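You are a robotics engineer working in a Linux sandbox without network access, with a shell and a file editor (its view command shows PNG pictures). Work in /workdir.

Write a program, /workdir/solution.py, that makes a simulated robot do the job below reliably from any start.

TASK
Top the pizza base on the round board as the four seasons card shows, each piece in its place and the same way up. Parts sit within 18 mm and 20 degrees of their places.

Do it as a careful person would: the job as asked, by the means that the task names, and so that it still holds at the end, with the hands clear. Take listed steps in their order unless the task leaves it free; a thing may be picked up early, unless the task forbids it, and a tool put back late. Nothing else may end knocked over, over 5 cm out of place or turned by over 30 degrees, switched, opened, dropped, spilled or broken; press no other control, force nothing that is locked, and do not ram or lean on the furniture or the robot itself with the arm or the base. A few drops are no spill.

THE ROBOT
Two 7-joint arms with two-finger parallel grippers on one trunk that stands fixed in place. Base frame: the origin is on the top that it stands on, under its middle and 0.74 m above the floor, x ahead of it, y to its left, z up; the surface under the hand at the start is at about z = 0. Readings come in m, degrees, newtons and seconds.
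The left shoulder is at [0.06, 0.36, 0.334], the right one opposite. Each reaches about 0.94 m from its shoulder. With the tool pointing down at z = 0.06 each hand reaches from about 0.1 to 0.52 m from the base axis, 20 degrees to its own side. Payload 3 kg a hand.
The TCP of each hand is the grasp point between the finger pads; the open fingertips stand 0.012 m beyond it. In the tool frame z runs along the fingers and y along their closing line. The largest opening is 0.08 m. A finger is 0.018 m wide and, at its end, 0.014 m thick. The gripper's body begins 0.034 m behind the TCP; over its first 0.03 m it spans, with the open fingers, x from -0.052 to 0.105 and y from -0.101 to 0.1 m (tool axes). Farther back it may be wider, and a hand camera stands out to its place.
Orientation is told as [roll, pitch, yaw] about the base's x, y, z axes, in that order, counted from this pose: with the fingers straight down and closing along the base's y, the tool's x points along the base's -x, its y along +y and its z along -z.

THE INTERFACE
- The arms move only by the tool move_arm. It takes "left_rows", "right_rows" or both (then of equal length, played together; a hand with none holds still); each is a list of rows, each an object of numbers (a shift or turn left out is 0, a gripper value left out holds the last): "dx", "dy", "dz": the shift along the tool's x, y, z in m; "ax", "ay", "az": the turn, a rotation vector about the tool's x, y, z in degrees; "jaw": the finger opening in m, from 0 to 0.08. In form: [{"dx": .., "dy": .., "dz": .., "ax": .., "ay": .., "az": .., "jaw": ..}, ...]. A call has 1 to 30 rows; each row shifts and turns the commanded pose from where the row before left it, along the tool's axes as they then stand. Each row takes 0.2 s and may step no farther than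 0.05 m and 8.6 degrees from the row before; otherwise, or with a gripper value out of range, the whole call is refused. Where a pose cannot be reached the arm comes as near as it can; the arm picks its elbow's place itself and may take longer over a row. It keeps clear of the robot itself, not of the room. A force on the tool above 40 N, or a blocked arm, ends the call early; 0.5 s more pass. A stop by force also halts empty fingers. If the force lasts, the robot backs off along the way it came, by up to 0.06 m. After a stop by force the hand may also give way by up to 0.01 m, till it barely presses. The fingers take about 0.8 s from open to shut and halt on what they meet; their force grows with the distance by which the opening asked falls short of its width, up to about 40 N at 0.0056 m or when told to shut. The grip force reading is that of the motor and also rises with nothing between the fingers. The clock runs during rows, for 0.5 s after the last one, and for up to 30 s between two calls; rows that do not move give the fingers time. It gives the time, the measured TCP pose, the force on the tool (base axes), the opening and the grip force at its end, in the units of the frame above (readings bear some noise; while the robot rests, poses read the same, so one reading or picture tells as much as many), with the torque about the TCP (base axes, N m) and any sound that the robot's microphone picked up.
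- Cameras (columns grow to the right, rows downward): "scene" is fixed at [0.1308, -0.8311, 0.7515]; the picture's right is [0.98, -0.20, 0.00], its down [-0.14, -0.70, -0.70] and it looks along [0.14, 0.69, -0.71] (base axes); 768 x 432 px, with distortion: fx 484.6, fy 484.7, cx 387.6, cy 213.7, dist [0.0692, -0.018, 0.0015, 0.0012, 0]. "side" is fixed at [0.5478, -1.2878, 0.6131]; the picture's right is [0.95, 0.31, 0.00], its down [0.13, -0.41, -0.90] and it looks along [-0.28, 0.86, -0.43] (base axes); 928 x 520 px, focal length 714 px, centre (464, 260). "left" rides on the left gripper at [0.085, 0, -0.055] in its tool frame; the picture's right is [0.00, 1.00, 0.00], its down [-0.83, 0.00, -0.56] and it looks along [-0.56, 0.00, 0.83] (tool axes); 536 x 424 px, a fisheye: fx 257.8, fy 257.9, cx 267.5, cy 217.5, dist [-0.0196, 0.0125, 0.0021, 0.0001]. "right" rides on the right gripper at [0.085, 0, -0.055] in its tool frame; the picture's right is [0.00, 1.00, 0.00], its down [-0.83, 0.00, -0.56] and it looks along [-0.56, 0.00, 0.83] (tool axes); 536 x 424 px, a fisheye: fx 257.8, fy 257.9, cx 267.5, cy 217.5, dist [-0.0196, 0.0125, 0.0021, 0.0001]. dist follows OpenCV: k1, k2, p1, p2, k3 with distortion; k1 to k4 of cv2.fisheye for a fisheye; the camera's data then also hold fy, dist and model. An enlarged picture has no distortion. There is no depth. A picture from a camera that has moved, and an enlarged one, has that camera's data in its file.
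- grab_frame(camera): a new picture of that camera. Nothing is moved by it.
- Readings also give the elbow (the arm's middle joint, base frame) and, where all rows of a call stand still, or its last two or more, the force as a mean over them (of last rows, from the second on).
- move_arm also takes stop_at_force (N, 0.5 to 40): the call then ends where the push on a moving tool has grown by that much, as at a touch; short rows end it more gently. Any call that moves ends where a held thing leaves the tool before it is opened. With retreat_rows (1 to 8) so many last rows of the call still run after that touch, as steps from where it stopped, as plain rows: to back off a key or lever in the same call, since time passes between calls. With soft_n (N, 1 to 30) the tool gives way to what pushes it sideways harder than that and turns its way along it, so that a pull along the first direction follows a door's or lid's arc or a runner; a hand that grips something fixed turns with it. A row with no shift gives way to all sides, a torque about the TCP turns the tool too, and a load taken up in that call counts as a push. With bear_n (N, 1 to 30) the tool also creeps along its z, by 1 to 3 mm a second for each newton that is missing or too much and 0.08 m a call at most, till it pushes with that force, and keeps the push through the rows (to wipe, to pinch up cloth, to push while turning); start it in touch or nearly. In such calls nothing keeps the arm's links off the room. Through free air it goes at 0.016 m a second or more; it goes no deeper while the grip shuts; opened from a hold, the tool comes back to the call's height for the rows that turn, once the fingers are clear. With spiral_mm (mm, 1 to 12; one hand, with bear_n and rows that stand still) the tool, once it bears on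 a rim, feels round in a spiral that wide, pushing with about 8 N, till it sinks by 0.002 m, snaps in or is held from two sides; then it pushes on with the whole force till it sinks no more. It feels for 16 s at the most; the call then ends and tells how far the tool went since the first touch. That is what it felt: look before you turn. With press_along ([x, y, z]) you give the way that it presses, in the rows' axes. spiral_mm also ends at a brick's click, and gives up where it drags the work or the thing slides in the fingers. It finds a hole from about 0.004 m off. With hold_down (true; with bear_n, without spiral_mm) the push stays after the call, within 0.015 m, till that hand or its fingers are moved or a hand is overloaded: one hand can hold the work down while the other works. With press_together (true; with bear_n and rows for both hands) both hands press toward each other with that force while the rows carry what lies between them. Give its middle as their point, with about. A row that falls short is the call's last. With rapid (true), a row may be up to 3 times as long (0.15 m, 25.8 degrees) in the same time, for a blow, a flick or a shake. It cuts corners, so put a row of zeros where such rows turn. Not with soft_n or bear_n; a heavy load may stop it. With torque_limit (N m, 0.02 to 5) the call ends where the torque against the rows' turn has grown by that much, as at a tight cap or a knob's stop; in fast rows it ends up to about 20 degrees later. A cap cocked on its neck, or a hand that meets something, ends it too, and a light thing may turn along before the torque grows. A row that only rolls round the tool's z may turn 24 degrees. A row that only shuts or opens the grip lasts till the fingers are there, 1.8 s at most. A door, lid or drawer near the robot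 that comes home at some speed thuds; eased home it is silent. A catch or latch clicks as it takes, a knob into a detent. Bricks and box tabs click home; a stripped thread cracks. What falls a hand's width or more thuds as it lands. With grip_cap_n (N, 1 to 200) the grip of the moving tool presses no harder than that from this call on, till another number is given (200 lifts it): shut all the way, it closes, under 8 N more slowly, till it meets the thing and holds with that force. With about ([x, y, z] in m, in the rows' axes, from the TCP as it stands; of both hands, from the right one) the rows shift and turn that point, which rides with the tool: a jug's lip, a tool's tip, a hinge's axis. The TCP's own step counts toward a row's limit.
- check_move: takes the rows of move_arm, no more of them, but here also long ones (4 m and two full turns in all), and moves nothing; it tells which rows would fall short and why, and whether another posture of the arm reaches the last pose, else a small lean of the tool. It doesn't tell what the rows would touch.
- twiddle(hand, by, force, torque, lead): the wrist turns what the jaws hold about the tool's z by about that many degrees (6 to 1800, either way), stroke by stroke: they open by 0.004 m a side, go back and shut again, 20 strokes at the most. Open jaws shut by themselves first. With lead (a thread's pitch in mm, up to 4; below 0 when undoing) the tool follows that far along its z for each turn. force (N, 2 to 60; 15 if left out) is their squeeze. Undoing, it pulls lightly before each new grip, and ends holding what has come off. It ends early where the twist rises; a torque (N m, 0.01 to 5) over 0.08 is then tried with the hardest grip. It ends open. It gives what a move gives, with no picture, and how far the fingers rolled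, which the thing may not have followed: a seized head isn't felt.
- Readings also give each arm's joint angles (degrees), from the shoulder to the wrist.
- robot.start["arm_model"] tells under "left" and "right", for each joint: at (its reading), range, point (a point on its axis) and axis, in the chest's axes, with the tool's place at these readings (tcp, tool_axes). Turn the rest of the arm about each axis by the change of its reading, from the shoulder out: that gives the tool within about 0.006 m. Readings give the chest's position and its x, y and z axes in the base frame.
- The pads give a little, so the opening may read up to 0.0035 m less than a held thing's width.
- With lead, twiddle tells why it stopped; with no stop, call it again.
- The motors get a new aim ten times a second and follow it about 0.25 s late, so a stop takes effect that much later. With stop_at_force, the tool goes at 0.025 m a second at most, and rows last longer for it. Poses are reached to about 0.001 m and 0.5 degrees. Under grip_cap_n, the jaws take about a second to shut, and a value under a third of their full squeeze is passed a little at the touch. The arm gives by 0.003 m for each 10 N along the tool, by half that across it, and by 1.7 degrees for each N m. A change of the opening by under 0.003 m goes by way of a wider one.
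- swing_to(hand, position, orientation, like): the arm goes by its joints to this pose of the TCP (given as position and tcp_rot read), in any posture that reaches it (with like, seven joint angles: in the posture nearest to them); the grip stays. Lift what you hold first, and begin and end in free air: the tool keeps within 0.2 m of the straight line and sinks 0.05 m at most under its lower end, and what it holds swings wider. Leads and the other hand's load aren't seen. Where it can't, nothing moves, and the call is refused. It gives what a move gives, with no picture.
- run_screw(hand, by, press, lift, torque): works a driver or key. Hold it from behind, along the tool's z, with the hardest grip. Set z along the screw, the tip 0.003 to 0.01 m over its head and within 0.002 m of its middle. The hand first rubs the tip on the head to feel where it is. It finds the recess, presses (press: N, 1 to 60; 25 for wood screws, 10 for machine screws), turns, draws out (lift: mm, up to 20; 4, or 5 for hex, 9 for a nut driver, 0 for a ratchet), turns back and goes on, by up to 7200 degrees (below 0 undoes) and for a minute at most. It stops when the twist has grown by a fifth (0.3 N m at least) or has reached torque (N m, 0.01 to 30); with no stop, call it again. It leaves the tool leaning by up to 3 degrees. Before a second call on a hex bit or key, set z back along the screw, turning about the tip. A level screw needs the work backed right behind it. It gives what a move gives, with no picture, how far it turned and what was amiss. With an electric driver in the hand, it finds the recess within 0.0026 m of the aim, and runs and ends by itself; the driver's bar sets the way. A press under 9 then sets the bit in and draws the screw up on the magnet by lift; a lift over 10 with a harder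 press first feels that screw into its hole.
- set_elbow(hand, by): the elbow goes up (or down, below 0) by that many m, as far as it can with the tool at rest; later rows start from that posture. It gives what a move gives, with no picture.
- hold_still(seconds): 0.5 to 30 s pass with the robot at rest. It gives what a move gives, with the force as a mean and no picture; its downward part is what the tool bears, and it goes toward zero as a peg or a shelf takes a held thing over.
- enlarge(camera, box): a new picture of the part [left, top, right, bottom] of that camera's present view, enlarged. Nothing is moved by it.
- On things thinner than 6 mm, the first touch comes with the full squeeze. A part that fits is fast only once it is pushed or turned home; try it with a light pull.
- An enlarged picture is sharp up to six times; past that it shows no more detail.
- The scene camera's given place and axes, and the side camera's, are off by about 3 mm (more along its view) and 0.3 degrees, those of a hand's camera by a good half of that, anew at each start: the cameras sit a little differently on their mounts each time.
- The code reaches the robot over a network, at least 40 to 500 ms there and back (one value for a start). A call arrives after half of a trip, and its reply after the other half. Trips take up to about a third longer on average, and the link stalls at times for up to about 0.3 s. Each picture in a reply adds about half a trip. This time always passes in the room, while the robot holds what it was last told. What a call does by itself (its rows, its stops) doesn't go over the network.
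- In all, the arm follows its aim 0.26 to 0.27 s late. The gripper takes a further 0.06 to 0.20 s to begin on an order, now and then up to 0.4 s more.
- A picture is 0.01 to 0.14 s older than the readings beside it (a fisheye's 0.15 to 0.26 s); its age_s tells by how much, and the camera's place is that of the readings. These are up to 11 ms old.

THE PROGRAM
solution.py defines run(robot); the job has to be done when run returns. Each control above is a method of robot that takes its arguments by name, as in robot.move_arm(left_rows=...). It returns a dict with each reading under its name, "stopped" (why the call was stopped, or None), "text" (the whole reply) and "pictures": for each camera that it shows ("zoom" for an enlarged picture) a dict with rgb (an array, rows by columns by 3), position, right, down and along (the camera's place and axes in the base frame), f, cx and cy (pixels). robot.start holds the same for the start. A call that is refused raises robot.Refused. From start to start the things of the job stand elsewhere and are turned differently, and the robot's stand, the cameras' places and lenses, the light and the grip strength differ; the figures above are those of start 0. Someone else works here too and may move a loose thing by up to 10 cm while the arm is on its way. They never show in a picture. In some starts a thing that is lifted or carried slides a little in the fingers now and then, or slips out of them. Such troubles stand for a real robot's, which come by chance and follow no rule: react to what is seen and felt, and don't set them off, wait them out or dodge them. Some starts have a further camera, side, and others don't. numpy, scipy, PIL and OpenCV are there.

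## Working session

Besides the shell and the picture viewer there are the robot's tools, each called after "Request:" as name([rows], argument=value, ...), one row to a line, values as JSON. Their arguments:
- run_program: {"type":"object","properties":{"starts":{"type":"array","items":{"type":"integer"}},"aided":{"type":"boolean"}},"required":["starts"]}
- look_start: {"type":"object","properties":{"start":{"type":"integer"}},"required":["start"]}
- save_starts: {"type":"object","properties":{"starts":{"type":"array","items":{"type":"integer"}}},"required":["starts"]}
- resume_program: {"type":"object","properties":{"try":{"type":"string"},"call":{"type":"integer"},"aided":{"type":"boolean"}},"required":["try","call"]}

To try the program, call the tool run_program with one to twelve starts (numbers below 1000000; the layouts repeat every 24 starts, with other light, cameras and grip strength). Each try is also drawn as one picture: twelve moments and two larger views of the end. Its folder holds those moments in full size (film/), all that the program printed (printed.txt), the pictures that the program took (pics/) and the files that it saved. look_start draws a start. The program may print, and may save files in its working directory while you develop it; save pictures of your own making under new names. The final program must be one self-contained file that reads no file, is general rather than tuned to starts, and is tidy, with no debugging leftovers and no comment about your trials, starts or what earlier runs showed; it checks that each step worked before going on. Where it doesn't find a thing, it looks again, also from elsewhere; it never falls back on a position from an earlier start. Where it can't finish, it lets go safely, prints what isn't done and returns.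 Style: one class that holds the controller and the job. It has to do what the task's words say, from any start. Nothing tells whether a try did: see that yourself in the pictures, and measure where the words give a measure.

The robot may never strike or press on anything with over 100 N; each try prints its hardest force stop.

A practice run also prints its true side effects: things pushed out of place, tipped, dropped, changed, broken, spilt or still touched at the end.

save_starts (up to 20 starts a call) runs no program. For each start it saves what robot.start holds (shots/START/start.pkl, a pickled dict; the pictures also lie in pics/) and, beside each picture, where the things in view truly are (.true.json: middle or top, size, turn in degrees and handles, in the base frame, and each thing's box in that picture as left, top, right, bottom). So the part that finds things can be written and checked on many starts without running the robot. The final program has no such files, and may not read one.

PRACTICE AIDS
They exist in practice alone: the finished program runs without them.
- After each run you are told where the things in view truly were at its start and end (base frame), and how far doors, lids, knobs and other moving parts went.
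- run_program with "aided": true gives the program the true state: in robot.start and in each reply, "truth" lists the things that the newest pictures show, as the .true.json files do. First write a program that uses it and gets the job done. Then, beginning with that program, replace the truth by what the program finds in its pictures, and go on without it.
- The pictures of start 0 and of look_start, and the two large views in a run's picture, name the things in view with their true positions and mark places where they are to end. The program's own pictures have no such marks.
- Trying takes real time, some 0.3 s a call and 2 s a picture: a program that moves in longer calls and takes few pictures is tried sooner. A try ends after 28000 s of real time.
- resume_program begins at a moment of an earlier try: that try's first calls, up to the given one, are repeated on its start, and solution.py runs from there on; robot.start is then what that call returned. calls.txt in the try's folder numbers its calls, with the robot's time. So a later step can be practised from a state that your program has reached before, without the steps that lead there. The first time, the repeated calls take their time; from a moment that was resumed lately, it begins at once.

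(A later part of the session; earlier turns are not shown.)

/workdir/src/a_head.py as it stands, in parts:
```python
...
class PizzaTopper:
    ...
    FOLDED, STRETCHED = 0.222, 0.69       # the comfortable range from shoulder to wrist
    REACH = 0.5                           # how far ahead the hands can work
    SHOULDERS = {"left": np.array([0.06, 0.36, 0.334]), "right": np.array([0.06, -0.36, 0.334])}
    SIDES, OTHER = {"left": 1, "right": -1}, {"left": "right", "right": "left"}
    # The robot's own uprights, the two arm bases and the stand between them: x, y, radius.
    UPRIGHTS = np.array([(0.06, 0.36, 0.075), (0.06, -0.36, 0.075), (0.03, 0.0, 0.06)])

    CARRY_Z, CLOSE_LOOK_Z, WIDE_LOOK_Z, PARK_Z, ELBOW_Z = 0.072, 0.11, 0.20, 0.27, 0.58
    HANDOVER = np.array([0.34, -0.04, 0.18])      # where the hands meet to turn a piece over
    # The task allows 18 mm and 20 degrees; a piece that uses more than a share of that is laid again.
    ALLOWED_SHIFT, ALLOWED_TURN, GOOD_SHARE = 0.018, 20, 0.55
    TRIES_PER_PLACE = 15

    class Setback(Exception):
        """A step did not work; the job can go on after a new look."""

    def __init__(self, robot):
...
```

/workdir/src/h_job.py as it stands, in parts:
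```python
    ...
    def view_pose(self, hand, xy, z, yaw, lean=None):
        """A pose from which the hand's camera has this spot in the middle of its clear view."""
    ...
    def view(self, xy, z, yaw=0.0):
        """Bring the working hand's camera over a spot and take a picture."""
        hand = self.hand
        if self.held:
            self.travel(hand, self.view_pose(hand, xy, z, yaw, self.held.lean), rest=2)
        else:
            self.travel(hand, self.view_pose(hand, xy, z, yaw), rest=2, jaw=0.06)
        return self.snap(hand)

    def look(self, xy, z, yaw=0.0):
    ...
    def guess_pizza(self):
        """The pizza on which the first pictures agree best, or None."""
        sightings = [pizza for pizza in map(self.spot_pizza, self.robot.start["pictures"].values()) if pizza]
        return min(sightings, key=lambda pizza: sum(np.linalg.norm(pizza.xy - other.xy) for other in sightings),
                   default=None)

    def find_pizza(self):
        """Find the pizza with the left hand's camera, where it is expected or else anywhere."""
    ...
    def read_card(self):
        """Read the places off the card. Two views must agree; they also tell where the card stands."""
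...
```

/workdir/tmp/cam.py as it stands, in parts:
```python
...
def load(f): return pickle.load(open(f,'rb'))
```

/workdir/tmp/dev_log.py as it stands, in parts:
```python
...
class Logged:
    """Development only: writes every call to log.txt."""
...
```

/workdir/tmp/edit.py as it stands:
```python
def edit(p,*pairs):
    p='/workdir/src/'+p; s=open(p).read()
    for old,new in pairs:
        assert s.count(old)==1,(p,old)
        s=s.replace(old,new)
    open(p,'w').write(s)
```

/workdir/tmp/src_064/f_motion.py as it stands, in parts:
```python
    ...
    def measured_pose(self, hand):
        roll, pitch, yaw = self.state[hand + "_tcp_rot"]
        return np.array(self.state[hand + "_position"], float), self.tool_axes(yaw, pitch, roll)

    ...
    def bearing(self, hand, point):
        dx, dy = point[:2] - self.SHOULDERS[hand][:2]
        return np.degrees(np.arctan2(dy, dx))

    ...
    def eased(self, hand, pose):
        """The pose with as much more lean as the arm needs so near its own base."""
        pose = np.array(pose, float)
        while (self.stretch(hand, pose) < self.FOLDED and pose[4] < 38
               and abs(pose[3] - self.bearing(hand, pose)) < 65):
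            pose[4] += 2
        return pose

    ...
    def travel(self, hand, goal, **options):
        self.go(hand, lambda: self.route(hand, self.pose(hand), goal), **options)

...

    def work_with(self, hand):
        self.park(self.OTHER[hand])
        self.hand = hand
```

```bash
cd /workdir && python3 - <<'E'
import re,glob,pickle,numpy as np
d=pickle.load(open('shots/0/start.pkl','rb')); m=d['arm_model']['left']
print([j['range'] for j in (m['joints'] if 'joints' in m else m.values()) if isinstance(j,dict)])
def Q(f):
    out={'left':[],'right':[]}
    for l in open(f):
        r=re.match(r'(\d+) (\w+) (\S+) t=\S+ (left|right) rows=\d+ pos=(\[.*?\]) rot=(\[.*?\]).* q=(\[.*?\])',l)
        if r: out[r[4]].append((int(r[1]),r[2],r[3],eval(r[5]),eval(r[6]),eval(r[7])))
    return out
L=Q('runs/079_start2044/log.txt')['left']; last=None
for n,c,ch,p,r,q in L:
    if last is None or abs(q[2]-last)>35: print(n,c,ch[-28:],np.round(p,2),np.round(r),q); last=q[2]
    if n>545: break
print()
n=0; S=[]
for f in sorted(glob.glob('runs/0[4-7]*/log.txt')):
    t=open(f).read(); q=Q(f)
    if not q['left'] or not q['right']: continue
    n+=1; a=[np.abs(np.array([r[5] for r in q[h]])[:,2]).max() for h in q]; S.append(a)
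    if 'out of reach' in t or max(a)>150: print(f[5:-8],a,t.count('out of reach'),end='; ')
print('\n',n,np.percentile(S,[10,50,90],axis=0))
E
```

```text
[]
2 move_arm move<move<go<travel [ 0.34 -0.18  0.2 ] [0. 0. 0.] [51, 20, 12, 112, -6, 48, 66]
131 move_arm move<move<go<travel [0.26 0.08 0.13] [ 0.  0. -0.] [12, -13, 48, 165, 23, 26, 38]
142 move_arm move<move<go<travel [ 0.35 -0.18  0.2 ] [0. 0. 0.] [-65, -36, 120, 110, 37, 57, 38]
144 move_arm move<move<go<travel [0.38 0.08 0.2 ] [ 0. -0.  0.] [-24, -20, 68, 149, 28, 42, 21]
160 move_arm move<move<go<travel [0.27 0.02 0.11] [ -0.   0. -28.] [-42, -12, 107, 156, 30, 24, 9]
164 move_arm move<move<take<take [0.25 0.03 0.02] [ -0.   0. -28.] [-71, -26, 145, 151, 66, 16, -16]
181 move_arm move<move<go<travel [0.27 0.1  0.11] [ 0. -0.  0.] [-16, -17, 78, 165, 42, 24, 22]
183 move_arm move<move<go<travel [0.25 0.1  0.05] [ 0.  0. -0.] [-68, -14, 136, 163, 57, 12, 12]
201 move_arm move<move<go<travel [0.33 0.2  0.27] [-0.  0. -0.] [-7, -48, 38, 163, 32, 62, 4]
368 move_arm move<move<recover<recover [0.34 0.02 0.13] [ -0.   0. -40.] [-29, 18, 76, 148, -33, 32, 34]
369 move_arm move<move<go<travel [0.32 0.02 0.2 ] [-0. -0.  0.] [-64, 18, 114, 149, -25, 41, 70]
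374 move_arm move<move<go<travel [0.37 0.08 0.2 ] [ 0. -0.  0.] [-18, -17, 62, 150, 24, 41, 25]
396 move_arm move<move<go<travel [0.32 0.02 0.2 ] [-0. -0.  0.] [-66, 17, 116, 149, -24, 41, 69]
406 set_elbow park<work_with<survey<search [0.33 0.21 0.27] [0. 0. 0.] [-135, 42, 164, 165, -13, 56, 40]
489 move_arm move<move<go<travel [0.38 0.08 0.2 ] [-0.  0.  0.] [-78, 16, 118, 150, -22, 40, 58]
494 set_elbow park<work_with<survey<search [0.33 0.21 0.27] [ 0.  0. -0.] [-129, 44, 157, 164, -19, 59, 44]
534 move_arm move<move<go<travel [0.37 0.13 0.15] [  0.   0. -20.] [-84, 14, 116, 158, -25, 31, 34]
538 move_arm move<move<go<travel [ 0.26 -0.25  0.08] [-0.  0. -1.] [-90, -38, 161, 106, 19, 39, 58]

044_start123 [np.int64(164), np.int64(144)] 0; 044_start141 [np.int64(127), np.int64(159)] 0; 044_start241 [np.int64(91), np.int64(138)] 2; 048_start247 [np.int64(131), np.int64(161)] 1; 049_start247 [np.int64(153), np.int64(161)] 2; 050_start249 [np.int64(133), np.int64(52)] 1; 051_start244 [np.int64(161), np.int64(137)] 17; 053_start252 [np.int64(164), np.int64(126)] 2; 053_start254 [np.int64(65), np.int64(147)] 20; 053_start255 [np.int64(34), np.int64(127)] 2; 053_start257 [np.int64(162), np.int64(76)] 1; 053_start258 [np.int64(46), np.int64(136)] 20; 053_start259 [np.int64(164), np.int64(54)] 1; 059_start303 [np.int64(161), np.int64(17)] 0; 060_start303 [np.int64(162), np.int64(17)] 0; 062_start303 [np.int64(161), np.int64(28)] 0; 063_start308 [np.int64(21), np.int64(127)] 2; 063_start312 [np.int64(44), np.int64(134)] 14; 079_start2044 [np.int64(164), np.int64(137)] 35; 079_start2125 [np.int64(35), np.int64(126)] 2; 079_start322 [np.int64(36), np.int64(52)] 1; 
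 102 [[ 13.   12. ]
 [ 40.   42.5]
 [143.9 138.9]]
```

```bash
cd /workdir && grep -c "RECOVER.*out of reach" runs/0[4-7]*/log.txt | grep -v ":0"; grep -m2 "out of reach" runs/063_start312/log.txt | cut -c1-420; grep -c "set_elbow" runs/063_*/log.txt runs/079_*/log.txt | tr '\n' ' '; echo; grep "RESID.* go ok=0" runs/0[5-7]*/log.txt | cut -d: -f1 | uniq -c | tr '\n' ' '; python3 -c "
import pickle;d=pickle.load(open('shots/0/start.pkl','rb'));print(str(d['arm_model']['left'])[:1100])"; grep -c "swing_to" runs/0*/log.txt | grep -v ":0" | head -3
```

```text
runs/044_start241/log.txt:2
runs/079_start2044/log.txt:16
185 set_elbow park<work_with<transfer<top_pizza t=276.2 right rows=0 pos=[0.3302, -0.5756, 0.2703] rot=[-0.3, 0.0, 0.0] F=[0.6, -0.6, 0.1] gap=0.0598 g=0.1 q=[-164, 52, 126, 156, -44, 68, -4] ELBOW [-0.1321, -0.4869, 0.5668] bow: [-0.1321, -0.4869, 0.5668] right hand out of reach, approached as far as the arm can: row 1 chest position: [-0.0, -0.0001, 0.3341] chest axes: [[1.0, 0.0, 0.0], [0.0, 1.0, 0.0], [0.0, 0.0, 
188 set_elbow park<work_with<transfer<top_pizza t=279.9 right rows=0 pos=[0.3301, -0.5756, 0.2703] rot=[-0.3, 0.0, -0.1] F=[0.4, 0.3, 0.3] gap=0.0598 g=0.2 q=[-164, 52, 126, 156, -44, 68, -4] ELBOW [-0.1302, -0.4842, 0.5699] bow: [-0.1302, -0.4842, 0.5699] right hand out of reach, approached as far as the arm can: row 1 chest position: [-0.0, -0.0001, 0.3341] chest axes: [[1.0, 0.0, 0.0], [0.0, 1.0, 0.0], [0.0, 0.0, 
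runs/063_start300/log.txt:0 runs/063_start307/log.txt:0 runs/063_start308/log.txt:2 runs/063_start310/log.txt:0 runs/063_start311/log.txt:1 runs/063_start312/log.txt:14 runs/079_start2044/log.txt:23 runs/079_start2065/log.txt:2 runs/079_start2125/log.txt:2 runs/079_start2189/log.txt:0 runs/079_start2207/log.txt:1 runs/079_start322/log.txt:1 
      2 runs/051_start244/log.txt       1 runs/052_start244/log.txt      99 runs/079_start2044/log.txt       5 runs/079_start2189/log.txt {'at': [7.75, 31.74, 43.63, 92.18, -23.5, 65.6, 56.99], 'range': [[-164.0, 164.0], [-99.0, 99.0], [-164.0, 164.0], [6.0, 174.0], [-164.0, 164.0], [-33.0, 179.0], [-209.0, 119.0]], 'point': [[0.06, 0.36, 0.0], [0.06, 0.36, 0.0], [0.2247, 0.3376, 0.2688], [0.2674, 0.2743, 0.2374], [0.5027, -0.0271, 0.1477], [0.5027, -0.0271, 0.1477], [0.5507, -0.1009, 0.0408]], 'axis': [[0.0, 0.0, -1.0], [0.1349, 0.9909, 0.0], [-0.5213, 0.071, -0.8504], [0.6791, 0.638, -0.363], [-0.4966, 0.7635, 0.4129], [0.8383, 0.5452, 0.0001], [-0.0003, 0.0002, 1.0]], 'slides': [False, False, False, False, False, False, False], 'tcp': [0.5507, -0.1009, -0.0592], 'tool_axes': [[-1.0, -0.0005, -0.0003], [-0.0005, 1.0, -0.0002], [0.0003, -0.0002, -1.0]]}
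```

```bash
cd /workdir && tail -12 runs/079_start2044/log.txt | grep -v RESID | cut -c1-200 | tail -4; cat > tmp/fk.py <<'E'
import pickle,numpy as np
from scipy.spatial.transform import Rotation as Ro
from scipy.optimize import least_squares
D=pickle.load(open('/workdir/shots/0/start.pkl','rb'))
def fk(h,q):
    m=D['arm_model'][h]; p=np.array(m['tcp'],float); A=np.array(m['tool_axes'],float).T; e=np.array(m['point'][3],float)
    for i in range(6,-1,-1):
        R=Ro.from_rotvec(np.array(m['axis'][i])/np.linalg.norm(m['axis'][i])*(q[i]-m['at'][i]),degrees=True).as_matrix(); c=np.array(m['point'][i])
        p=c+R@(p-c); A=R@A
        if i<3: e=c+R@(e-c)
    return p+(0,0,.334),A,e+(0,0,.334)
def ik(h,p,q0):
    def f(x):
        q=np.r_[x[:2],q0[2],x[2:]]; a,A,_=fk(h,q); return np.r_[a-p,.3*Ro.from_matrix(A@np.diag([-1,1,-1.])).as_rotvec()]
    x=least_squares(f,np.delete(q0,2)).x; return np.r_[x[:2],q0[2],x[2:]]
if __name__=='__main__':
    for h,q in(('left',[-135,42,164,165,-13,56,40]),('left',[-84,14,116,158,-25,31,34]),('left',[-65,-36,120,110,37,57,38]),('right',[-164,52,126,156,-44,68,-4])):
        q=np.array(q,float); p,_,e=fk(h,q); n=ik(h,p,np.array([np.degrees(np.arctan2(-(p[1]-(.36 if h=='left' else -.36)),p[0]-.06)),-30,0,150,0,60,0.]))
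        P=[fk(h,q+(n-q)*t) for t in np.linspace(0,1,11)]; X=np.array([a[0] for a in P])
        print(h,p.round(2),'elbow',e.round(2),'natural',n.round(),'\n   range',X.min(0).round(2),X.max(0).round(2),'tilt',round(max(np.degrees(np.arccos(-a[1][2,2])) for a in P)))
E
python3 tmp/fk.py
```

```text
727 move_arm move<move<go<travel t=1274.2 left rows=13 pos=[0.3056, -0.3, 0.0542] rot=[-0.1, 0.4, -70.1] F=[-0.5, -0.3, -0.3] gap=0.0604 g=0.1 q=[-96, -50, 163, 87, 19, 46, -11] {}
728 move_arm move<move<go<travel t=1275.2 left rows=16 pos=[0.3056, -0.3, 0.0542] rot=[-0.1, 0.4, -70.1] F=[-0.2, 0.5, -0.1] gap=0.0604 g=0.1 q=[-96, -50, 163, 87, 19, 46, -11] {}
729 move_arm move<move<go<travel t=1276.1 left rows=16 pos=[0.3056, -0.3, 0.0542] rot=[-0.1, 0.4, -70.1] F=[-0.5, -0.5, 0.3] gap=0.0604 g=0.0 q=[-96, -50, 163, 87, 19, 46, -11] {}
730 move_arm move<move<go<travel t=1277.0 left rows=16 pos=[0.3056, -0.3, 0.0542] rot=[-0.1, 0.4, -70.1] F=[-0.3, -0.4, 1.1] gap=0.0604 g=0.1 q=[-96, -50, 163, 87, 19, 46, -11] {}
left [0.33 0.21 0.27] elbow [-0.03  0.48  0.62] natural [ 30. -40.   0. 165.   0.  55.  30.] 
   range [0.22 0.19 0.09] [0.33 0.29 0.27] tilt 41
left [0.37 0.13 0.15] elbow [0.14 0.39 0.65] natural [ 37.  -7.   0. 159.   0.  28.  37.] 
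   range [0.34 0.13 0.09] [0.37 0.16 0.15] tilt 10
left [ 0.35 -0.18  0.2 ] elbow [0.03 0.13 0.57] natural [ 61.  20.   0. 113.   0.  48.  61.] 
   range [ 0.33 -0.2   0.2 ] [ 0.36 -0.18  0.46] tilt 23
right [ 0.33 -0.58  0.27] elbow [-0.13 -0.48  0.57] natural [-40. -32.   0. 159.   0.  53. -40.] 
   range [ 0.23 -0.59  0.09] [ 0.33 -0.5   0.27] tilt 41/workdir/tmp/fk.py:20: RuntimeWarning: invalid value encountered in arccos
  print(h,p.round(2),'elbow',e.round(2),'natural',n.round(),'\n   range',X.min(0).round(2),X.max(0).round(2),'tilt',round(max(np.degrees(np.arccos(-a[1][2,2])) for a in P)))
```

```bash
cd /workdir/tmp && python3 - <<'E' 2>/dev/null
from fk import *
for p in([.42,.08,.22],[.42,.05,.24],[.44,.08,.22],[.40,.03,.24]):
    p=np.array(p); b=np.degrees(np.arctan2(.36-p[1],p[0]-.06)); n=ik('left',p,np.array([b,0,0,140,0,40,b])); print(p,'natural',n.round())
    for q3 in(70,95,120,150,-100,-150):
        for q2 in(20,-20):
            q=ik('left',p,np.array([b-q3,q2,q3,140,0,40,b]))
            if np.linalg.norm(fk('left',q)[0]-p)>.002 or abs(q[0])>164: continue
            X=np.array([fk('left',q+(n-q)*t)[0] for t in np.linspace(0,1,11)]); print('   ',q.round(),(X.min(0)-p).round(2),(X.max(0)-p).round(2)); break
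E
```

```text
[0.42 0.08 0.22] natural [ 38.  -6.   0. 144.   0.  42.  38.]
    [-32. -16.  70. 143.  22.  45.  22.] [-0.   -0.01 -0.  ] [0.   0.   0.03]
    [-83.  11. 120. 143. -15.  43.  49.] [-0.01 -0.   -0.06] [-0.    0.02  0.  ]
    [-112.    7.  150.  144.   -5.   42.   42.] [-0.01  0.   -0.05] [-0.    0.01 -0.  ]
    [ 138.   31. -100.  141.   40.   52.    9.] [-0.04 -0.   -0.1 ] [-0.    0.03 -0.  ]
[0.42 0.05 0.24] natural [ 41.  -5.   0. 139.   0.  46.  41.]
    [-30. -14.  70. 139.  18.  48.  27.] [-0. -0.  0.] [0.   0.   0.02]
    [-79.  10. 120. 139. -12.  47.  49.] [-0.01 -0.   -0.05] [-0.    0.01  0.  ]
    [-109.    6.  150.  139.   -4.   46.   44.] [-0.01 -0.   -0.04] [0.   0.01 0.  ]
    [ 139.   29. -100.  137.   36.   54.   14.] [-0.03 -0.   -0.1 ] [-0.    0.03  0.  ]
[0.44 0.08 0.22] natural [ 36.  -3.   0. 141.   0.  42.  36.]
    [-33. -10.  70. 141.  13.  43.  27.] [-0. -0.  0.] [0.   0.   0.02]
    [-56.  39.  95. 137. -48.  58.  71.] [-0.05 -0.   -0.12] [0.   0.03 0.  ]
    [-84.   7. 120. 141.  -8.  43.  43.] [-0.01 -0.   -0.03] [-0.    0.01  0.  ]
    [-114.    4.  150.  141.   -3.   43.   38.] [-0.01  0.   -0.03] [-0.    0.01  0.  ]
    [ 137.   18. -100.  140.   25.   46.   18.] [-0.02 -0.   -0.06] [0.   0.01 0.  ]
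[0.4  0.03 0.24] natural [ 44.  -5.   0. 140.   0.  46.  44.]
    [-26. -15.  70. 139.  19.  48.  30.] [-0. -0.  0.] [0.   0.   0.03]
    [-76.  10. 120. 139. -12.  47.  53.] [-0.01 -0.   -0.05] [0.   0.01 0.  ]
    [-106.    6.  150.  140.   -4.   46.   47.] [-0.01 -0.   -0.04] [0.   0.01 0.  ]
    [ 142.   30. -100.  137.   37.   55.   17.] [-0.03 -0.   -0.1 ] [-0.    0.03  0.  ]
```

```bash
cd /workdir/tmp && python3 - <<'E'
from edit import edit
edit('a_head.py',('''    HANDOVER = np.array(''','''    UNWINDING = np.array([0.45, 0.07, 0.19])      # where the left upper arm stands upright; the right one mirrors it
    HANDOVER = np.array('''))
edit('f_motion.py',('''    def work_with(self, hand):
''','''    def unwind(self, hand):
        """The first and the third joint drift against each other, in the end up to their limits.
        Where the upper arm stands upright they can be swung back while the hand hardly moves."""
        if abs(self.state[hand + "_joint angles"][2]) < 90:
            return
        position = self.UNWINDING * (1, self.SIDES[hand], 1)
        swivel = float(-self.bearing(hand, position))
        with suppress(self.Setback):
            self.travel(hand, np.r_[position, 0, 0], jaw=0.06)
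        with suppress(self.robot.Refused):
            self.state = self.robot.swing_to(hand=hand, position=position.tolist(), orientation=[0, 0, 0],
                                             like=[swivel, 0, 0, 140, 0, 40, swivel])
            self.aim[hand] = self.measured_pose(hand)

    def work_with(self, hand):
'''))
edit('h_job.py',('''        else:
            self.travel(hand, self.view_pose(hand, xy, z, yaw), rest=2, jaw=0.06)
''','''        else:
            self.unwind(hand)
            self.travel(hand, self.view_pose(hand, xy, z, yaw), rest=2, jaw=0.06)
'''))
E
cat > probe_unwind.py <<'E'

class Probe(Dev):
    """Development only: many moves between near and far spots, so that the joints drift."""
    def snap(self, hand):
        return None if self.places else super().snap(hand)
    def top_pizza(self):
        self.pizza = self.guess_pizza(); self.find_pizza(); self.read_card()
        rng = np.random.default_rng(int(abs(self.robot.start['pictures']['scene']['position'][0]) * 1e6))
        for round in range(6):
            for hand in self.SIDES:
                self.work_with(hand); side = self.SIDES[hand]
                for k in range(10):
                    xy = self.pizza.xy + ((rng.uniform(-.13, 0), side * rng.uniform(.2, .32)) if k % 2 else rng.uniform(-.11, .11, 2))
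                    try:
                        yaw = self.bearing(hand, xy) + rng.uniform(-60, 60)
                        self.view(xy, .11, yaw)
                        self.travel(hand, self.eased(hand, np.r_[xy, .06, yaw, 0]))
                    except self.Setback as e:
                        self.robot.f.write('   RECOVER %s\n' % e)

def run(robot):
    Probe(Logged(robot)).run()
E
cd .. && sh tmp/build.sh tmp/probe_unwind.py
```

```text
(no output)
```

Request:
run_program(starts=[2044,312])

```text
start 2044: the program ran to its end; ended at 672 s after 271 calls; force stops 0; side effects: none; picture: runs/080_start2044/film.png
truly, at the start (base frame, m): mozzarella slice middle [0.23, -0.485, 0.015], turned -90.0 degrees; sausage slice middle [0.296, -0.484, 0.014], turned -53.0 degrees; sausage slice middle [0.362, -0.484, 0.014], turned -16.0 degrees; sausage slice middle [0.428, -0.484, 0.014], turned 21.0 degrees; mozzarella slice middle [0.248, 0.099, 0.015], turned -27.0 degrees; black olive middle [0.314, 0.103, 0.017], turned 10.0 degrees; black olive middle [0.38, 0.106, 0.017], turned 47.0 degrees; black olive middle [0.446, 0.109, 0.017], turned 84.0 degrees; mozzarella slice middle [0.248, 0.035, 0.015], turned 33.0 degrees; mushroom cap middle [0.314, 0.039, 0.016], turned 70.0 degrees; mushroom cap middle [0.38, 0.042, 0.016], turned 107.0 degrees; mushroom cap middle [0.446, 0.045, 0.016], turned 144.0 degrees; mozzarella slice middle [0.233, -0.421, 0.015], turned 90.0 degrees; tomato half middle [0.299, -0.42, 0.016], turned 127.0 degrees; tomato half middle [0.365, -0.42, 0.016], turned 164.0 degrees; tomato half middle [0.431, -0.42, 0.016], turned -159.0 degrees
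truly, at the end (base frame, m): mozzarella slice middle [0.23, -0.485, 0.015], turned -90.0 degrees; sausage slice middle [0.296, -0.484, 0.014], turned -53.0 degrees; sausage slice middle [0.362, -0.484, 0.014], turned -16.0 degrees; sausage slice middle [0.428, -0.484, 0.014], turned 21.0 degrees; mozzarella slice middle [0.248, 0.099, 0.015], turned -27.0 degrees; black olive middle [0.314, 0.103, 0.017], turned 10.0 degrees; black olive middle [0.38, 0.106, 0.017], turned 47.0 degrees; black olive middle [0.446, 0.109, 0.017], turned 84.0 degrees; mozzarella slice middle [0.248, 0.035, 0.015], turned 33.0 degrees; mushroom cap middle [0.314, 0.039, 0.016], turned 70.0 degrees; mushroom cap middle [0.38, 0.042, 0.016], turned 107.0 degrees; mushroom cap middle [0.446, 0.045, 0.016], turned 144.0 degrees; mozzarella slice middle [0.233, -0.421, 0.015], turned 90.0 degrees; tomato half middle [0.299, -0.42, 0.016], turned 127.0 degrees; tomato half middle [0.365, -0.42, 0.016], turned 164.0 degrees; tomato half middle [0.431, -0.42, 0.016], turned -159.0 degrees
Not done: places still lack mushroom, olive, mushroom, olive, mozzarella, mozzarella, mushroom, olive, tomato, mozzarella, mozzarella, sausage, tomato, sausage, tomato, sausage.

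start 312: the program ran to its end; ended at 615 s after 264 calls; force stops 0; side effects: none; picture: runs/080_start312/film.png
truly, at the start (base frame, m): mozzarella slice middle [0.226, -0.477, 0.015], turned -89.0 degrees; sausage slice middle [0.292, -0.476, 0.014], turned -52.0 degrees; sausage slice middle [0.358, -0.475, 0.014], turned -15.0 degrees; sausage slice middle [0.424, -0.473, 0.014], turned 22.0 degrees; mozzarella slice middle [0.273, 0.114, 0.015], turned -31.0 degrees; black olive middle [0.339, 0.113, 0.017], turned 6.0 degrees; black olive middle [0.405, 0.111, 0.017], turned 43.0 degrees; black olive middle [0.471, 0.109, 0.017], turned 80.0 degrees; mozzarella slice middle [0.268, 0.05, 0.015], turned 29.0 degrees; mushroom cap middle [0.334, 0.049, 0.016], turned 66.0 degrees; mushroom cap middle [0.4, 0.047, 0.016], turned 103.0 degrees; mushroom cap middle [0.466, 0.046, 0.016], turned 140.0 degrees; mozzarella slice middle [0.228, -0.413, 0.015], turned 91.0 degrees; tomato half middle [0.294, -0.412, 0.016], turned 128.0 degrees; tomato half middle [0.36, -0.411, 0.016], turned 165.0 degrees; tomato half middle [0.426, -0.409, 0.016], turned -158.0 degrees
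truly, at the end (base frame, m): mozzarella slice middle [0.226, -0.477, 0.015], turned -89.0 degrees; sausage slice middle [0.292, -0.476, 0.014], turned -52.0 degrees; sausage slice middle [0.358, -0.475, 0.014], turned -15.0 degrees; sausage slice middle [0.424, -0.473, 0.014], turned 22.0 degrees; mozzarella slice middle [0.273, 0.114, 0.015], turned -31.0 degrees; black olive middle [0.339, 0.113, 0.017], turned 6.0 degrees; black olive middle [0.405, 0.111, 0.017], turned 43.0 degrees; black olive middle [0.471, 0.109, 0.017], turned 80.0 degrees; mozzarella slice middle [0.268, 0.05, 0.015], turned 29.0 degrees; mushroom cap middle [0.316, 0.073, 0.016], turned 65.0 degrees; mushroom cap middle [0.4, 0.047, 0.016], turned 103.0 degrees; mushroom cap middle [0.466, 0.046, 0.016], turned 140.0 degrees; mozzarella slice middle [0.228, -0.413, 0.015], turned 91.0 degrees; tomato half middle [0.294, -0.412, 0.016], turned 128.0 degrees; tomato half middle [0.36, -0.411, 0.016], turned 165.0 degrees; tomato half middle [0.426, -0.409, 0.016], turned -158.0 degrees
Not done: places still lack mushroom, olive, mushroom, olive, mozzarella, mozzarella, mushroom, olive, tomato, mozzarella, mozzarella, sausage, tomato, sausage, tomato, sausage.
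```

```bash
cd /workdir; ls runs | tail -5; for d in runs/080_start*; do echo $d; ls $d; grep -n -i -E "swing_to|REFUSED|RECOVER" $d/log.txt | cut -c1-260 | head -20; done
```

```text
079_start2189
079_start2207
079_start322
080_start2044
080_start312
runs/080_start2044
calls.txt
film
film.png
log.txt
p001.pkl
p002.pkl
p003.pkl
pics
printed.txt
solution.py
91:46 swing_to unwind<view<top_pizza<run t=108.2 right rows=0 pos=[0.45, -0.0694, 0.1904] rot=[0.0, 0.0, 0.0] F=[-1.1, 0.5, 0.2] gap=0.0602 g=0.1 q=[29, 2, 8, 139, 0, 38, 37] {'hand': 'right', 'position': [0.45, -0.07, 0.19], 'orientation': [0, 0, 0], 'like': 
188:95 swing_to unwind<view<top_pizza<run t=233.9 left rows=0 pos=[0.4496, 0.0699, 0.1902] rot=[-0.2, -0.1, 0.0] F=[0.3, -0.1, -1.0] gap=0.0598 g=0.1 q=[23, 2, 14, 140, -1, 38, 37] {'hand': 'left', 'position': [0.45, 0.07, 0.19], 'orientation': [0, 0, 0], 'lik
279:141 swing_to unwind<view<top_pizza<run t=348.9 left rows=0 pos=[0.4503, 0.0698, 0.1897] rot=[-0.4, 0.0, 0.1] F=[-0.3, 0.7, -0.2] gap=0.0598 g=0.1 q=[23, 2, 13, 140, 0, 38, 37] {'hand': 'left', 'position': [0.45, 0.07, 0.19], 'orientation': [0, 0, 0], 'like
320:162 swing_to unwind<view<top_pizza<run t=403.9 right rows=0 pos=[0.4504, -0.07, 0.1901] rot=[0.0, 0.1, -0.1] F=[-0.5, -0.3, 0.3] gap=0.0602 g=0.1 q=[36, 2, 1, 139, 0, 38, 37] {'hand': 'right', 'position': [0.45, -0.07, 0.19], 'orientation': [0, 0, 0], 'lik
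397:201 swing_to unwind<view<top_pizza<run t=495.9 left rows=0 pos=[0.4502, 0.07, 0.19] rot=[-0.3, -0.1, 0.3] F=[-0.2, 0.2, 0.0] gap=0.0598 g=0.1 q=[27, 2, 9, 140, 0, 38, 37] {'hand': 'left', 'position': [0.45, 0.07, 0.19], 'orientation': [0, 0, 0], 'like': [3
418:212 swing_to unwind<view<top_pizza<run t=527.8 right rows=0 pos=[0.4507, -0.07, 0.1906] rot=[-0.1, 0.1, 0.0] F=[0.2, 0.3, -0.1] gap=0.0602 g=0.0 q=[46, 2, -9, 139, 1, 39, 36] {'hand': 'right', 'position': [0.45, -0.07, 0.19], 'orientation': [0, 0, 0], 'lik
runs/080_start312
calls.txt
film
film.png
log.txt
p001.pkl
p002.pkl
p003.pkl
pics
printed.txt
solution.py
163:82 swing_to unwind<view<top_pizza<run t=181.6 right rows=0 pos=[0.4507, -0.0701, 0.19] rot=[0.1, 0.1, 0.0] F=[0.4, 0.7, 0.3] gap=0.0603 g=0.1 q=[26, 2, 11, 139, 0, 38, 37] {'hand': 'right', 'position': [0.45, -0.07, 0.19], 'orientation': [0, 0, 0], 'like':
507:255 swing_to unwind<view<top_pizza<run t=596.5 right rows=0 pos=[0.4502, -0.07, 0.1904] rot=[0.3, 0.1, -0.1] F=[0.5, 0.9, 0.0] gap=0.0603 g=0.1 q=[40, 2, -3, 139, 1, 38, 36] {'hand': 'right', 'position': [0.45, -0.07, 0.19], 'orientation': [0, 0, 0], 'like
```

```bash
cd /workdir; wc -l src/*.py; cat src/a_head.py src/f_motion.py; cat tmp/probe_unwind.py
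```

```text
   95 src/a_head.py
   80 src/b_geom.py
   73 src/c_pizza.py
   92 src/d_card.py
  139 src/e_pieces.py
  152 src/f_motion.py
  116 src/g_plan.py
  471 src/h_job.py
 1218 total
"""Top a pizza base as the card behind it shows.

Lengths are in metres and angles in degrees, in the robot's base frame. A hand's pose is
(x, y, z, yaw, lean), where a positive lean tips the hand's top away from its camera.
"""
from contextlib import suppress
from types import SimpleNamespace as Record

import cv2
import numpy as np
from scipy.optimize import least_squares
from scipy.spatial.transform import Rotation


class PizzaTopper:
    """Reads the card, finds the pizza and the toppings, and lays them one by one."""

    # The toppings in the card's order: half length, half width and height; how far above its foot
    # the fingertips may end, and their squeeze in newtons. The soft cheese is not squeezed, only nipped.
    KINDS = {
        "mozzarella": Record(long=0.0185, short=0.0185, height=0.013, hold=0.002, squeeze=None),
        "sausage": Record(long=0.015, short=0.015, height=0.012, hold=0.004, squeeze=3),
        "olive": Record(long=0.0125, short=0.0095, height=0.018, hold=0.0055, squeeze=7),
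        "mushroom": Record(long=0.016, short=0.016, height=0.016, hold=0.0055, squeeze=7),
        "tomato": Record(long=0.015, short=0.015, height=0.017, hold=0.003, squeeze=7),
    }

    # How they look from above, by kind and by whether they lie upside down. The outline is that of an
    # ellipsoid with its middle at the height `waist` and the half height `bulge`, and has at least
    # the sharpness `edge`. Redness, yellowness and lightness, less the dough's, are `tones` +- `spread`.
    LOOKS = {
        ("mozzarella", False): Record(waist=0.0095, bulge=0.007, edge=1.55,
                                      tones=(-0.11, -0.21, 0.0), spread=(0.14, 0.15, 0.75)),
        ("sausage", False): Record(waist=0.012, bulge=0.0, edge=2.2,
                                   tones=(0.36, -0.13, -0.45), spread=(0.34, 0.17, 0.7)),
        ("olive", False): Record(waist=0.009, bulge=0.009, edge=2.4,
                                 tones=(0.03, -0.3, -1.45), spread=(0.2, 0.2, 0.7)),
        ("mushroom", False): Record(waist=0.009, bulge=0.011, edge=1.9,
                                    tones=(0.06, -0.07, -0.5), spread=(0.18, 0.2, 0.85)),
        ("mushroom", True): Record(waist=0.009, bulge=0.011, edge=1.8,
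                                   tones=(0.05, -0.01, -0.35), spread=(0.18, 0.19, 0.8)),
        ("tomato", False): Record(waist=0.005, bulge=0.011, edge=2.2,
                                  tones=(0.83, 0.37, -0.6), spread=(0.3, 0.35, 0.75)),
        ("tomato", True): Record(waist=0.016, bulge=0.0, edge=2.1,
                                 tones=(0.6, 0.28, -0.4), spread=(0.55, 0.6, 0.8)),
    }

    # The pizza on its board, and the trays.
    SAUCE_RADIUS, RIM_FOOT, RIM_RADIUS, BOARD_RADIUS = 0.114, 0.112, 0.140, 0.150
    STRIP_HALF_WIDTH = 0.004
    TRAY_HALF_SIZE = (0.134, 0.068)
    TRAY_Z, BOARD_Z, SAUCE_Z, STRIP_Z, RIM_Z = 0.008, 0.012, 0.020, 0.0255, 0.0315

    # The hand: fingertips beyond the TCP, a finger's section, and points as ahead, left and up from the TCP.
    TIP, FINGER_WIDTH, FINGER_THICKNESS = 0.012, 0.018, 0.014
    CAMERA = np.array([-0.085, 0.0, 0.055])
    BODY_COLOUR = np.array([1.16, 1.0, 0.86])     # red, green and blue of the gripper's shaded underside
    BODY = np.array([(x, y, z) for x, z in ((-0.024, 0.034), (0.024, 0.034), (0.035, 0.1))
                     for y in (-0.102, -0.05, 0.05, 0.102)]
                    + [(x, y, 0.042) for x in (-0.105, -0.07, 0.052) for y in (-0.02, 0.02)] + [(0.06, 0, 0.26)])
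    # The arm: the wrist's axis lies this far behind the TCP and this far to the shoulder's side.
    WRIST_BACK, WRIST_ASIDE = 0.207, 0.088
    FOLDED, STRETCHED = 0.222, 0.69       # the comfortable range from shoulder to wrist
    REACH = 0.5                           # how far ahead the hands can work
    SHOULDERS = {"left": np.array([0.06, 0.36, 0.334]), "right": np.array([0.06, -0.36, 0.334])}
    SIDES, OTHER = {"left": 1, "right": -1}, {"left": "right", "right": "left"}
    # The robot's own uprights, the two arm bases and the stand between them: x, y, radius.
    UPRIGHTS = np.array([(0.06, 0.36, 0.075), (0.06, -0.36, 0.075), (0.03, 0.0, 0.06)])

    CARRY_Z, CLOSE_LOOK_Z, WIDE_LOOK_Z, PARK_Z, ELBOW_Z = 0.072, 0.11, 0.20, 0.27, 0.58
    UNWINDING = np.array([0.45, 0.07, 0.19])      # where the left upper arm stands upright; the right one mirrors it
    HANDOVER = np.array([0.34, -0.04, 0.18])      # where the hands meet to turn a piece over
    # The task allows 18 mm and 20 degrees; a piece that uses more than a share of that is laid again.
    ALLOWED_SHIFT, ALLOWED_TURN, GOOD_SHARE = 0.018, 20, 0.55
    TRIES_PER_PLACE = 15

    class Setback(Exception):
        """A step did not work; the job can go on after a new look."""

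    def __init__(self, robot):
        self.robot = robot
        self.state = robot.start
        self.aim = {hand: self.measured_pose(hand) for hand in self.SHOULDERS}
        self.gains = {hand: self.white_balance(robot.start["pictures"][hand]) for hand in self.SHOULDERS}
        self.pizza = None       # its middle, and the direction of the strip that points to the card
        self.card = None        # a point on its face, and the face's normal
        self.trays = {}         # by the hand on whose side each lies
        self.places = []
        self.pieces = []
        self.grips = []         # where and how the fingers have been already
        self.dough = {}         # its tones, as each hand's camera shows them
        self.hand = "left"      # the one at work
        self.held = None        # the plan of the piece in the fingers
        self.inspected = False

    # ------------------------------------------------------------------ moving

    def measured_pose(self, hand):
        roll, pitch, yaw = self.state[hand + "_tcp_rot"]
        return np.array(self.state[hand + "_position"], float), self.tool_axes(yaw, pitch, roll)

    def pose(self, hand):
        """The commanded pose, with the yaw counted within half a turn of the arm's bearing."""
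        position, axes = self.aim[hand]
        ahead, bearing = -axes[:, 0], self.bearing(hand, position)
        yaw = bearing + self.wrap(np.degrees(np.arctan2(ahead[1], ahead[0])) - bearing, 360)
        return np.array([*position, yaw, -np.degrees(np.arcsin(ahead[2]))])

    def bearing(self, hand, point):
        dx, dy = point[:2] - self.SHOULDERS[hand][:2]
        return np.degrees(np.arctan2(dy, dx))

    def gap(self, hand):
        return self.state[hand + "_finger_gap"]

    def carries(self, hand):
        return self.held is not None and self.held.hand == hand

    def grip_force(self, hand):
        return self.state[hand + "_grip_force"]

    def watch_grip(self, hand, count):
        """Some readings of the opening and the grip force; a light hold is lost in the noise of a single one."""
        readings = []
        for _ in range(count):
            self.move(hand, [])
            readings.append((self.gap(hand), self.grip_force(hand)))
        return np.transpose(readings)

    def feels_piece(self, plan):
        gap, force = self.gap(plan.hand), self.grip_force(plan.hand)
        if self.KINDS[plan.piece.kind].squeeze:
            return gap > 0.006 and (gap > plan.width - 0.007 or force > 0.9)
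        return force > 0.45 or self.watch_grip(plan.hand, 6)[1].mean() > 0.16

    def rows(self, hand, poses, step, turn_step):
        """Rows that lead straight through these poses, and where each row ends."""
        position, axes = self.aim[hand]
        rows, ends = [], []
        for pose in poses:
            shift = pose[:3] - position
            turn = Rotation.from_matrix(axes.T @ self.tool_axes(*pose[3:])).as_rotvec(degrees=True)
            count = int(np.ceil(max(np.linalg.norm(shift) / step, np.linalg.norm(turn) / turn_step) - 1e-3))
            for _ in range(count):
                rows.append(dict(zip(("dx", "dy", "dz", "ax", "ay", "az"),
                                     (np.r_[axes.T @ shift, turn] / count).tolist())))
                position = position + shift / count
                axes = axes @ Rotation.from_rotvec(turn / count, degrees=True).as_matrix()
                ends.append((position, axes))
        return (rows, ends) if rows else ([{"dz": 0.0}], [self.aim[hand]])

    def move(self, hand, poses, step=0.04, jaw=None, rest=0, **options):
        """Go through these poses and rest for some rows; after a rest, rows count from the measured pose.
        False if the hand was stopped or fell short."""
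        rows, ends = self.rows(hand, poses, step, 8)
        rows, ends = rows + [{"dz": 0.0}] * rest, ends + ends[-1:] * rest
        if jaw is not None:
            rows[0]["jaw"] = float(np.clip(jaw, 0, 0.08))
        for first in range(0, len(rows), 30):
            self.state = self.robot.move_arm(**{hand + "_rows": rows[first:first + 30]}, **options)
            self.aim[hand] = ends[first:first + 30][-1]
            if self.state["stopped"] or np.linalg.norm(self.measured_pose(hand)[0] - self.aim[hand][0]) > 0.012:
                self.aim[hand] = self.measured_pose(hand)
                return False
        if rest:
            self.aim[hand] = self.measured_pose(hand)
        return True

    @staticmethod
    def lifted(pose, rise):
        return pose + (0, 0, rise, 0, 0)

    def stretch(self, hand, pose):
        """The distance from shoulder to wrist that this pose asks for."""
        up = -self.tool_axes(*pose[3:])[:, 2]
        span = pose[:3] + self.WRIST_BACK * up - self.SHOULDERS[hand]
        return np.hypot(span @ up, np.linalg.norm(np.cross(span, up)) - self.WRIST_ASIDE)

    def eased(self, hand, pose):
        """The pose with as much more lean as the arm needs so near its own base."""
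        pose = np.array(pose, float)
        while (self.stretch(hand, pose) < self.FOLDED and pose[4] < 38
               and abs(pose[3] - self.bearing(hand, pose)) < 65):
            pose[4] += 2
        return pose

    def route(self, hand, start, goal):
        """Poses that rise, cross over and sink to the goal. Where the straight way would brush
        the card or the robot's uprights, the hand turns over the middle of the table."""
        level = max(min(start[2], goal[2]), self.CARRY_Z)
        corners = [self.lifted(pose, max(level - pose[2], 0)) for pose in (start, goal)]
        room = [self.body_room(pose) for pose in np.linspace(*corners, 12)]
        if min(room) < min(0.02, room[0], room[-1]) - 0.002:
            corners[1:1] = [np.r_[np.clip(pose[0], 0.28, 0.42), pose[1:]] for pose in corners]
        poses = [corners[0]]
        for a, b in zip(corners, corners[1:]):
            count = int(max(np.linalg.norm((b - a)[:3]) / 0.12, abs(b - a)[3] / 90)) + 1
            poses += list(np.linspace(a, b, count + 1)[1:])
        if not self.carries(hand):
            poses = [self.eased(hand, pose) for pose in poses[:-1]] + poses[-1:]
        return poses + [goal]

    def go(self, hand, way, **options):
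        """Follow the poses that `way` gives, and make sure that a carried piece came along."""
        for _ in range(3):
            arrived = self.move(hand, way(), step=0.025 if self.carries(hand) else 0.04, **options)
            if self.carries(hand) and not self.feels_piece(self.held):
                raise self.Setback(f"the {self.held.piece.kind} slipped from the fingers")
            if arrived:
                return
            # The arm may only have lagged, and a piece that shifts between the pads can be reported as lost.
            if self.state["stopped"] and "left the tool" not in self.state["stopped"]:
                break
        raise self.Setback(f"the {hand} hand did not get there: {self.state['stopped'] or 'out of reach'}")

    def travel(self, hand, goal, **options):
        self.go(hand, lambda: self.route(hand, self.pose(hand), goal), **options)

    def park(self, hand):
        side = self.SIDES[hand]
        goal = np.array([0.33, self.pizza.xy[1] + 0.39 * side if self.pizza else 0.55 * side, self.PARK_Z, 0, 0])
        if np.linalg.norm(self.aim[hand][0] - goal[:3]) > 0.02:
            self.travel(hand, self.eased(hand, goal), jaw=0.06)
        # The elbow drifts round as the arm works, and would in the end get in the other arm's way.
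        if self.state[hand + "_elbow"][2] < self.ELBOW_Z:
            with suppress(self.robot.Refused):
                self.state = self.robot.set_elbow(hand=hand, by=0.2)
                self.aim[hand] = self.measured_pose(hand)

    def unwind(self, hand):
        """The first and the third joint drift against each other, in the end up to their limits.
        Where the upper arm stands upright they can be swung back while the hand hardly moves."""
        if abs(self.state[hand + "_joint angles"][2]) < 90:
            return
        position = self.UNWINDING * (1, self.SIDES[hand], 1)
        swivel = float(-self.bearing(hand, position))
        with suppress(self.Setback):
            self.travel(hand, np.r_[position, 0, 0], jaw=0.06)
        with suppress(self.robot.Refused):
            self.state = self.robot.swing_to(hand=hand, position=position.tolist(), orientation=[0, 0, 0],
                                             like=[swivel, 0, 0, 140, 0, 40, swivel])
            self.aim[hand] = self.measured_pose(hand)

    def work_with(self, hand):
        self.park(self.OTHER[hand])
        self.hand = hand


class Probe(Dev):
    """Development only: many moves between near and far spots, so that the joints drift."""
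    def snap(self, hand):
        return None if self.places else super().snap(hand)
    def top_pizza(self):
        self.pizza = self.guess_pizza(); self.find_pizza(); self.read_card()
        rng = np.random.default_rng(int(abs(self.robot.start['pictures']['scene']['position'][0]) * 1e6))
        for round in range(6):
            for hand in self.SIDES:
                self.work_with(hand); side = self.SIDES[hand]
                for k in range(10):
                    xy = self.pizza.xy + ((rng.uniform(-.13, 0), side * rng.uniform(.2, .32)) if k % 2 else rng.uniform(-.11, .11, 2))
                    try:
                        yaw = self.bearing(hand, xy) + rng.uniform(-60, 60)
                        self.view(xy, .11, yaw)
                        self.travel(hand, self.eased(hand, np.r_[xy, .06, yaw, 0]))
                    except self.Setback as e:
                        self.robot.f.write('   RECOVER %s\n' % e)

def run(robot):
    Probe(Logged(robot)).run()
```

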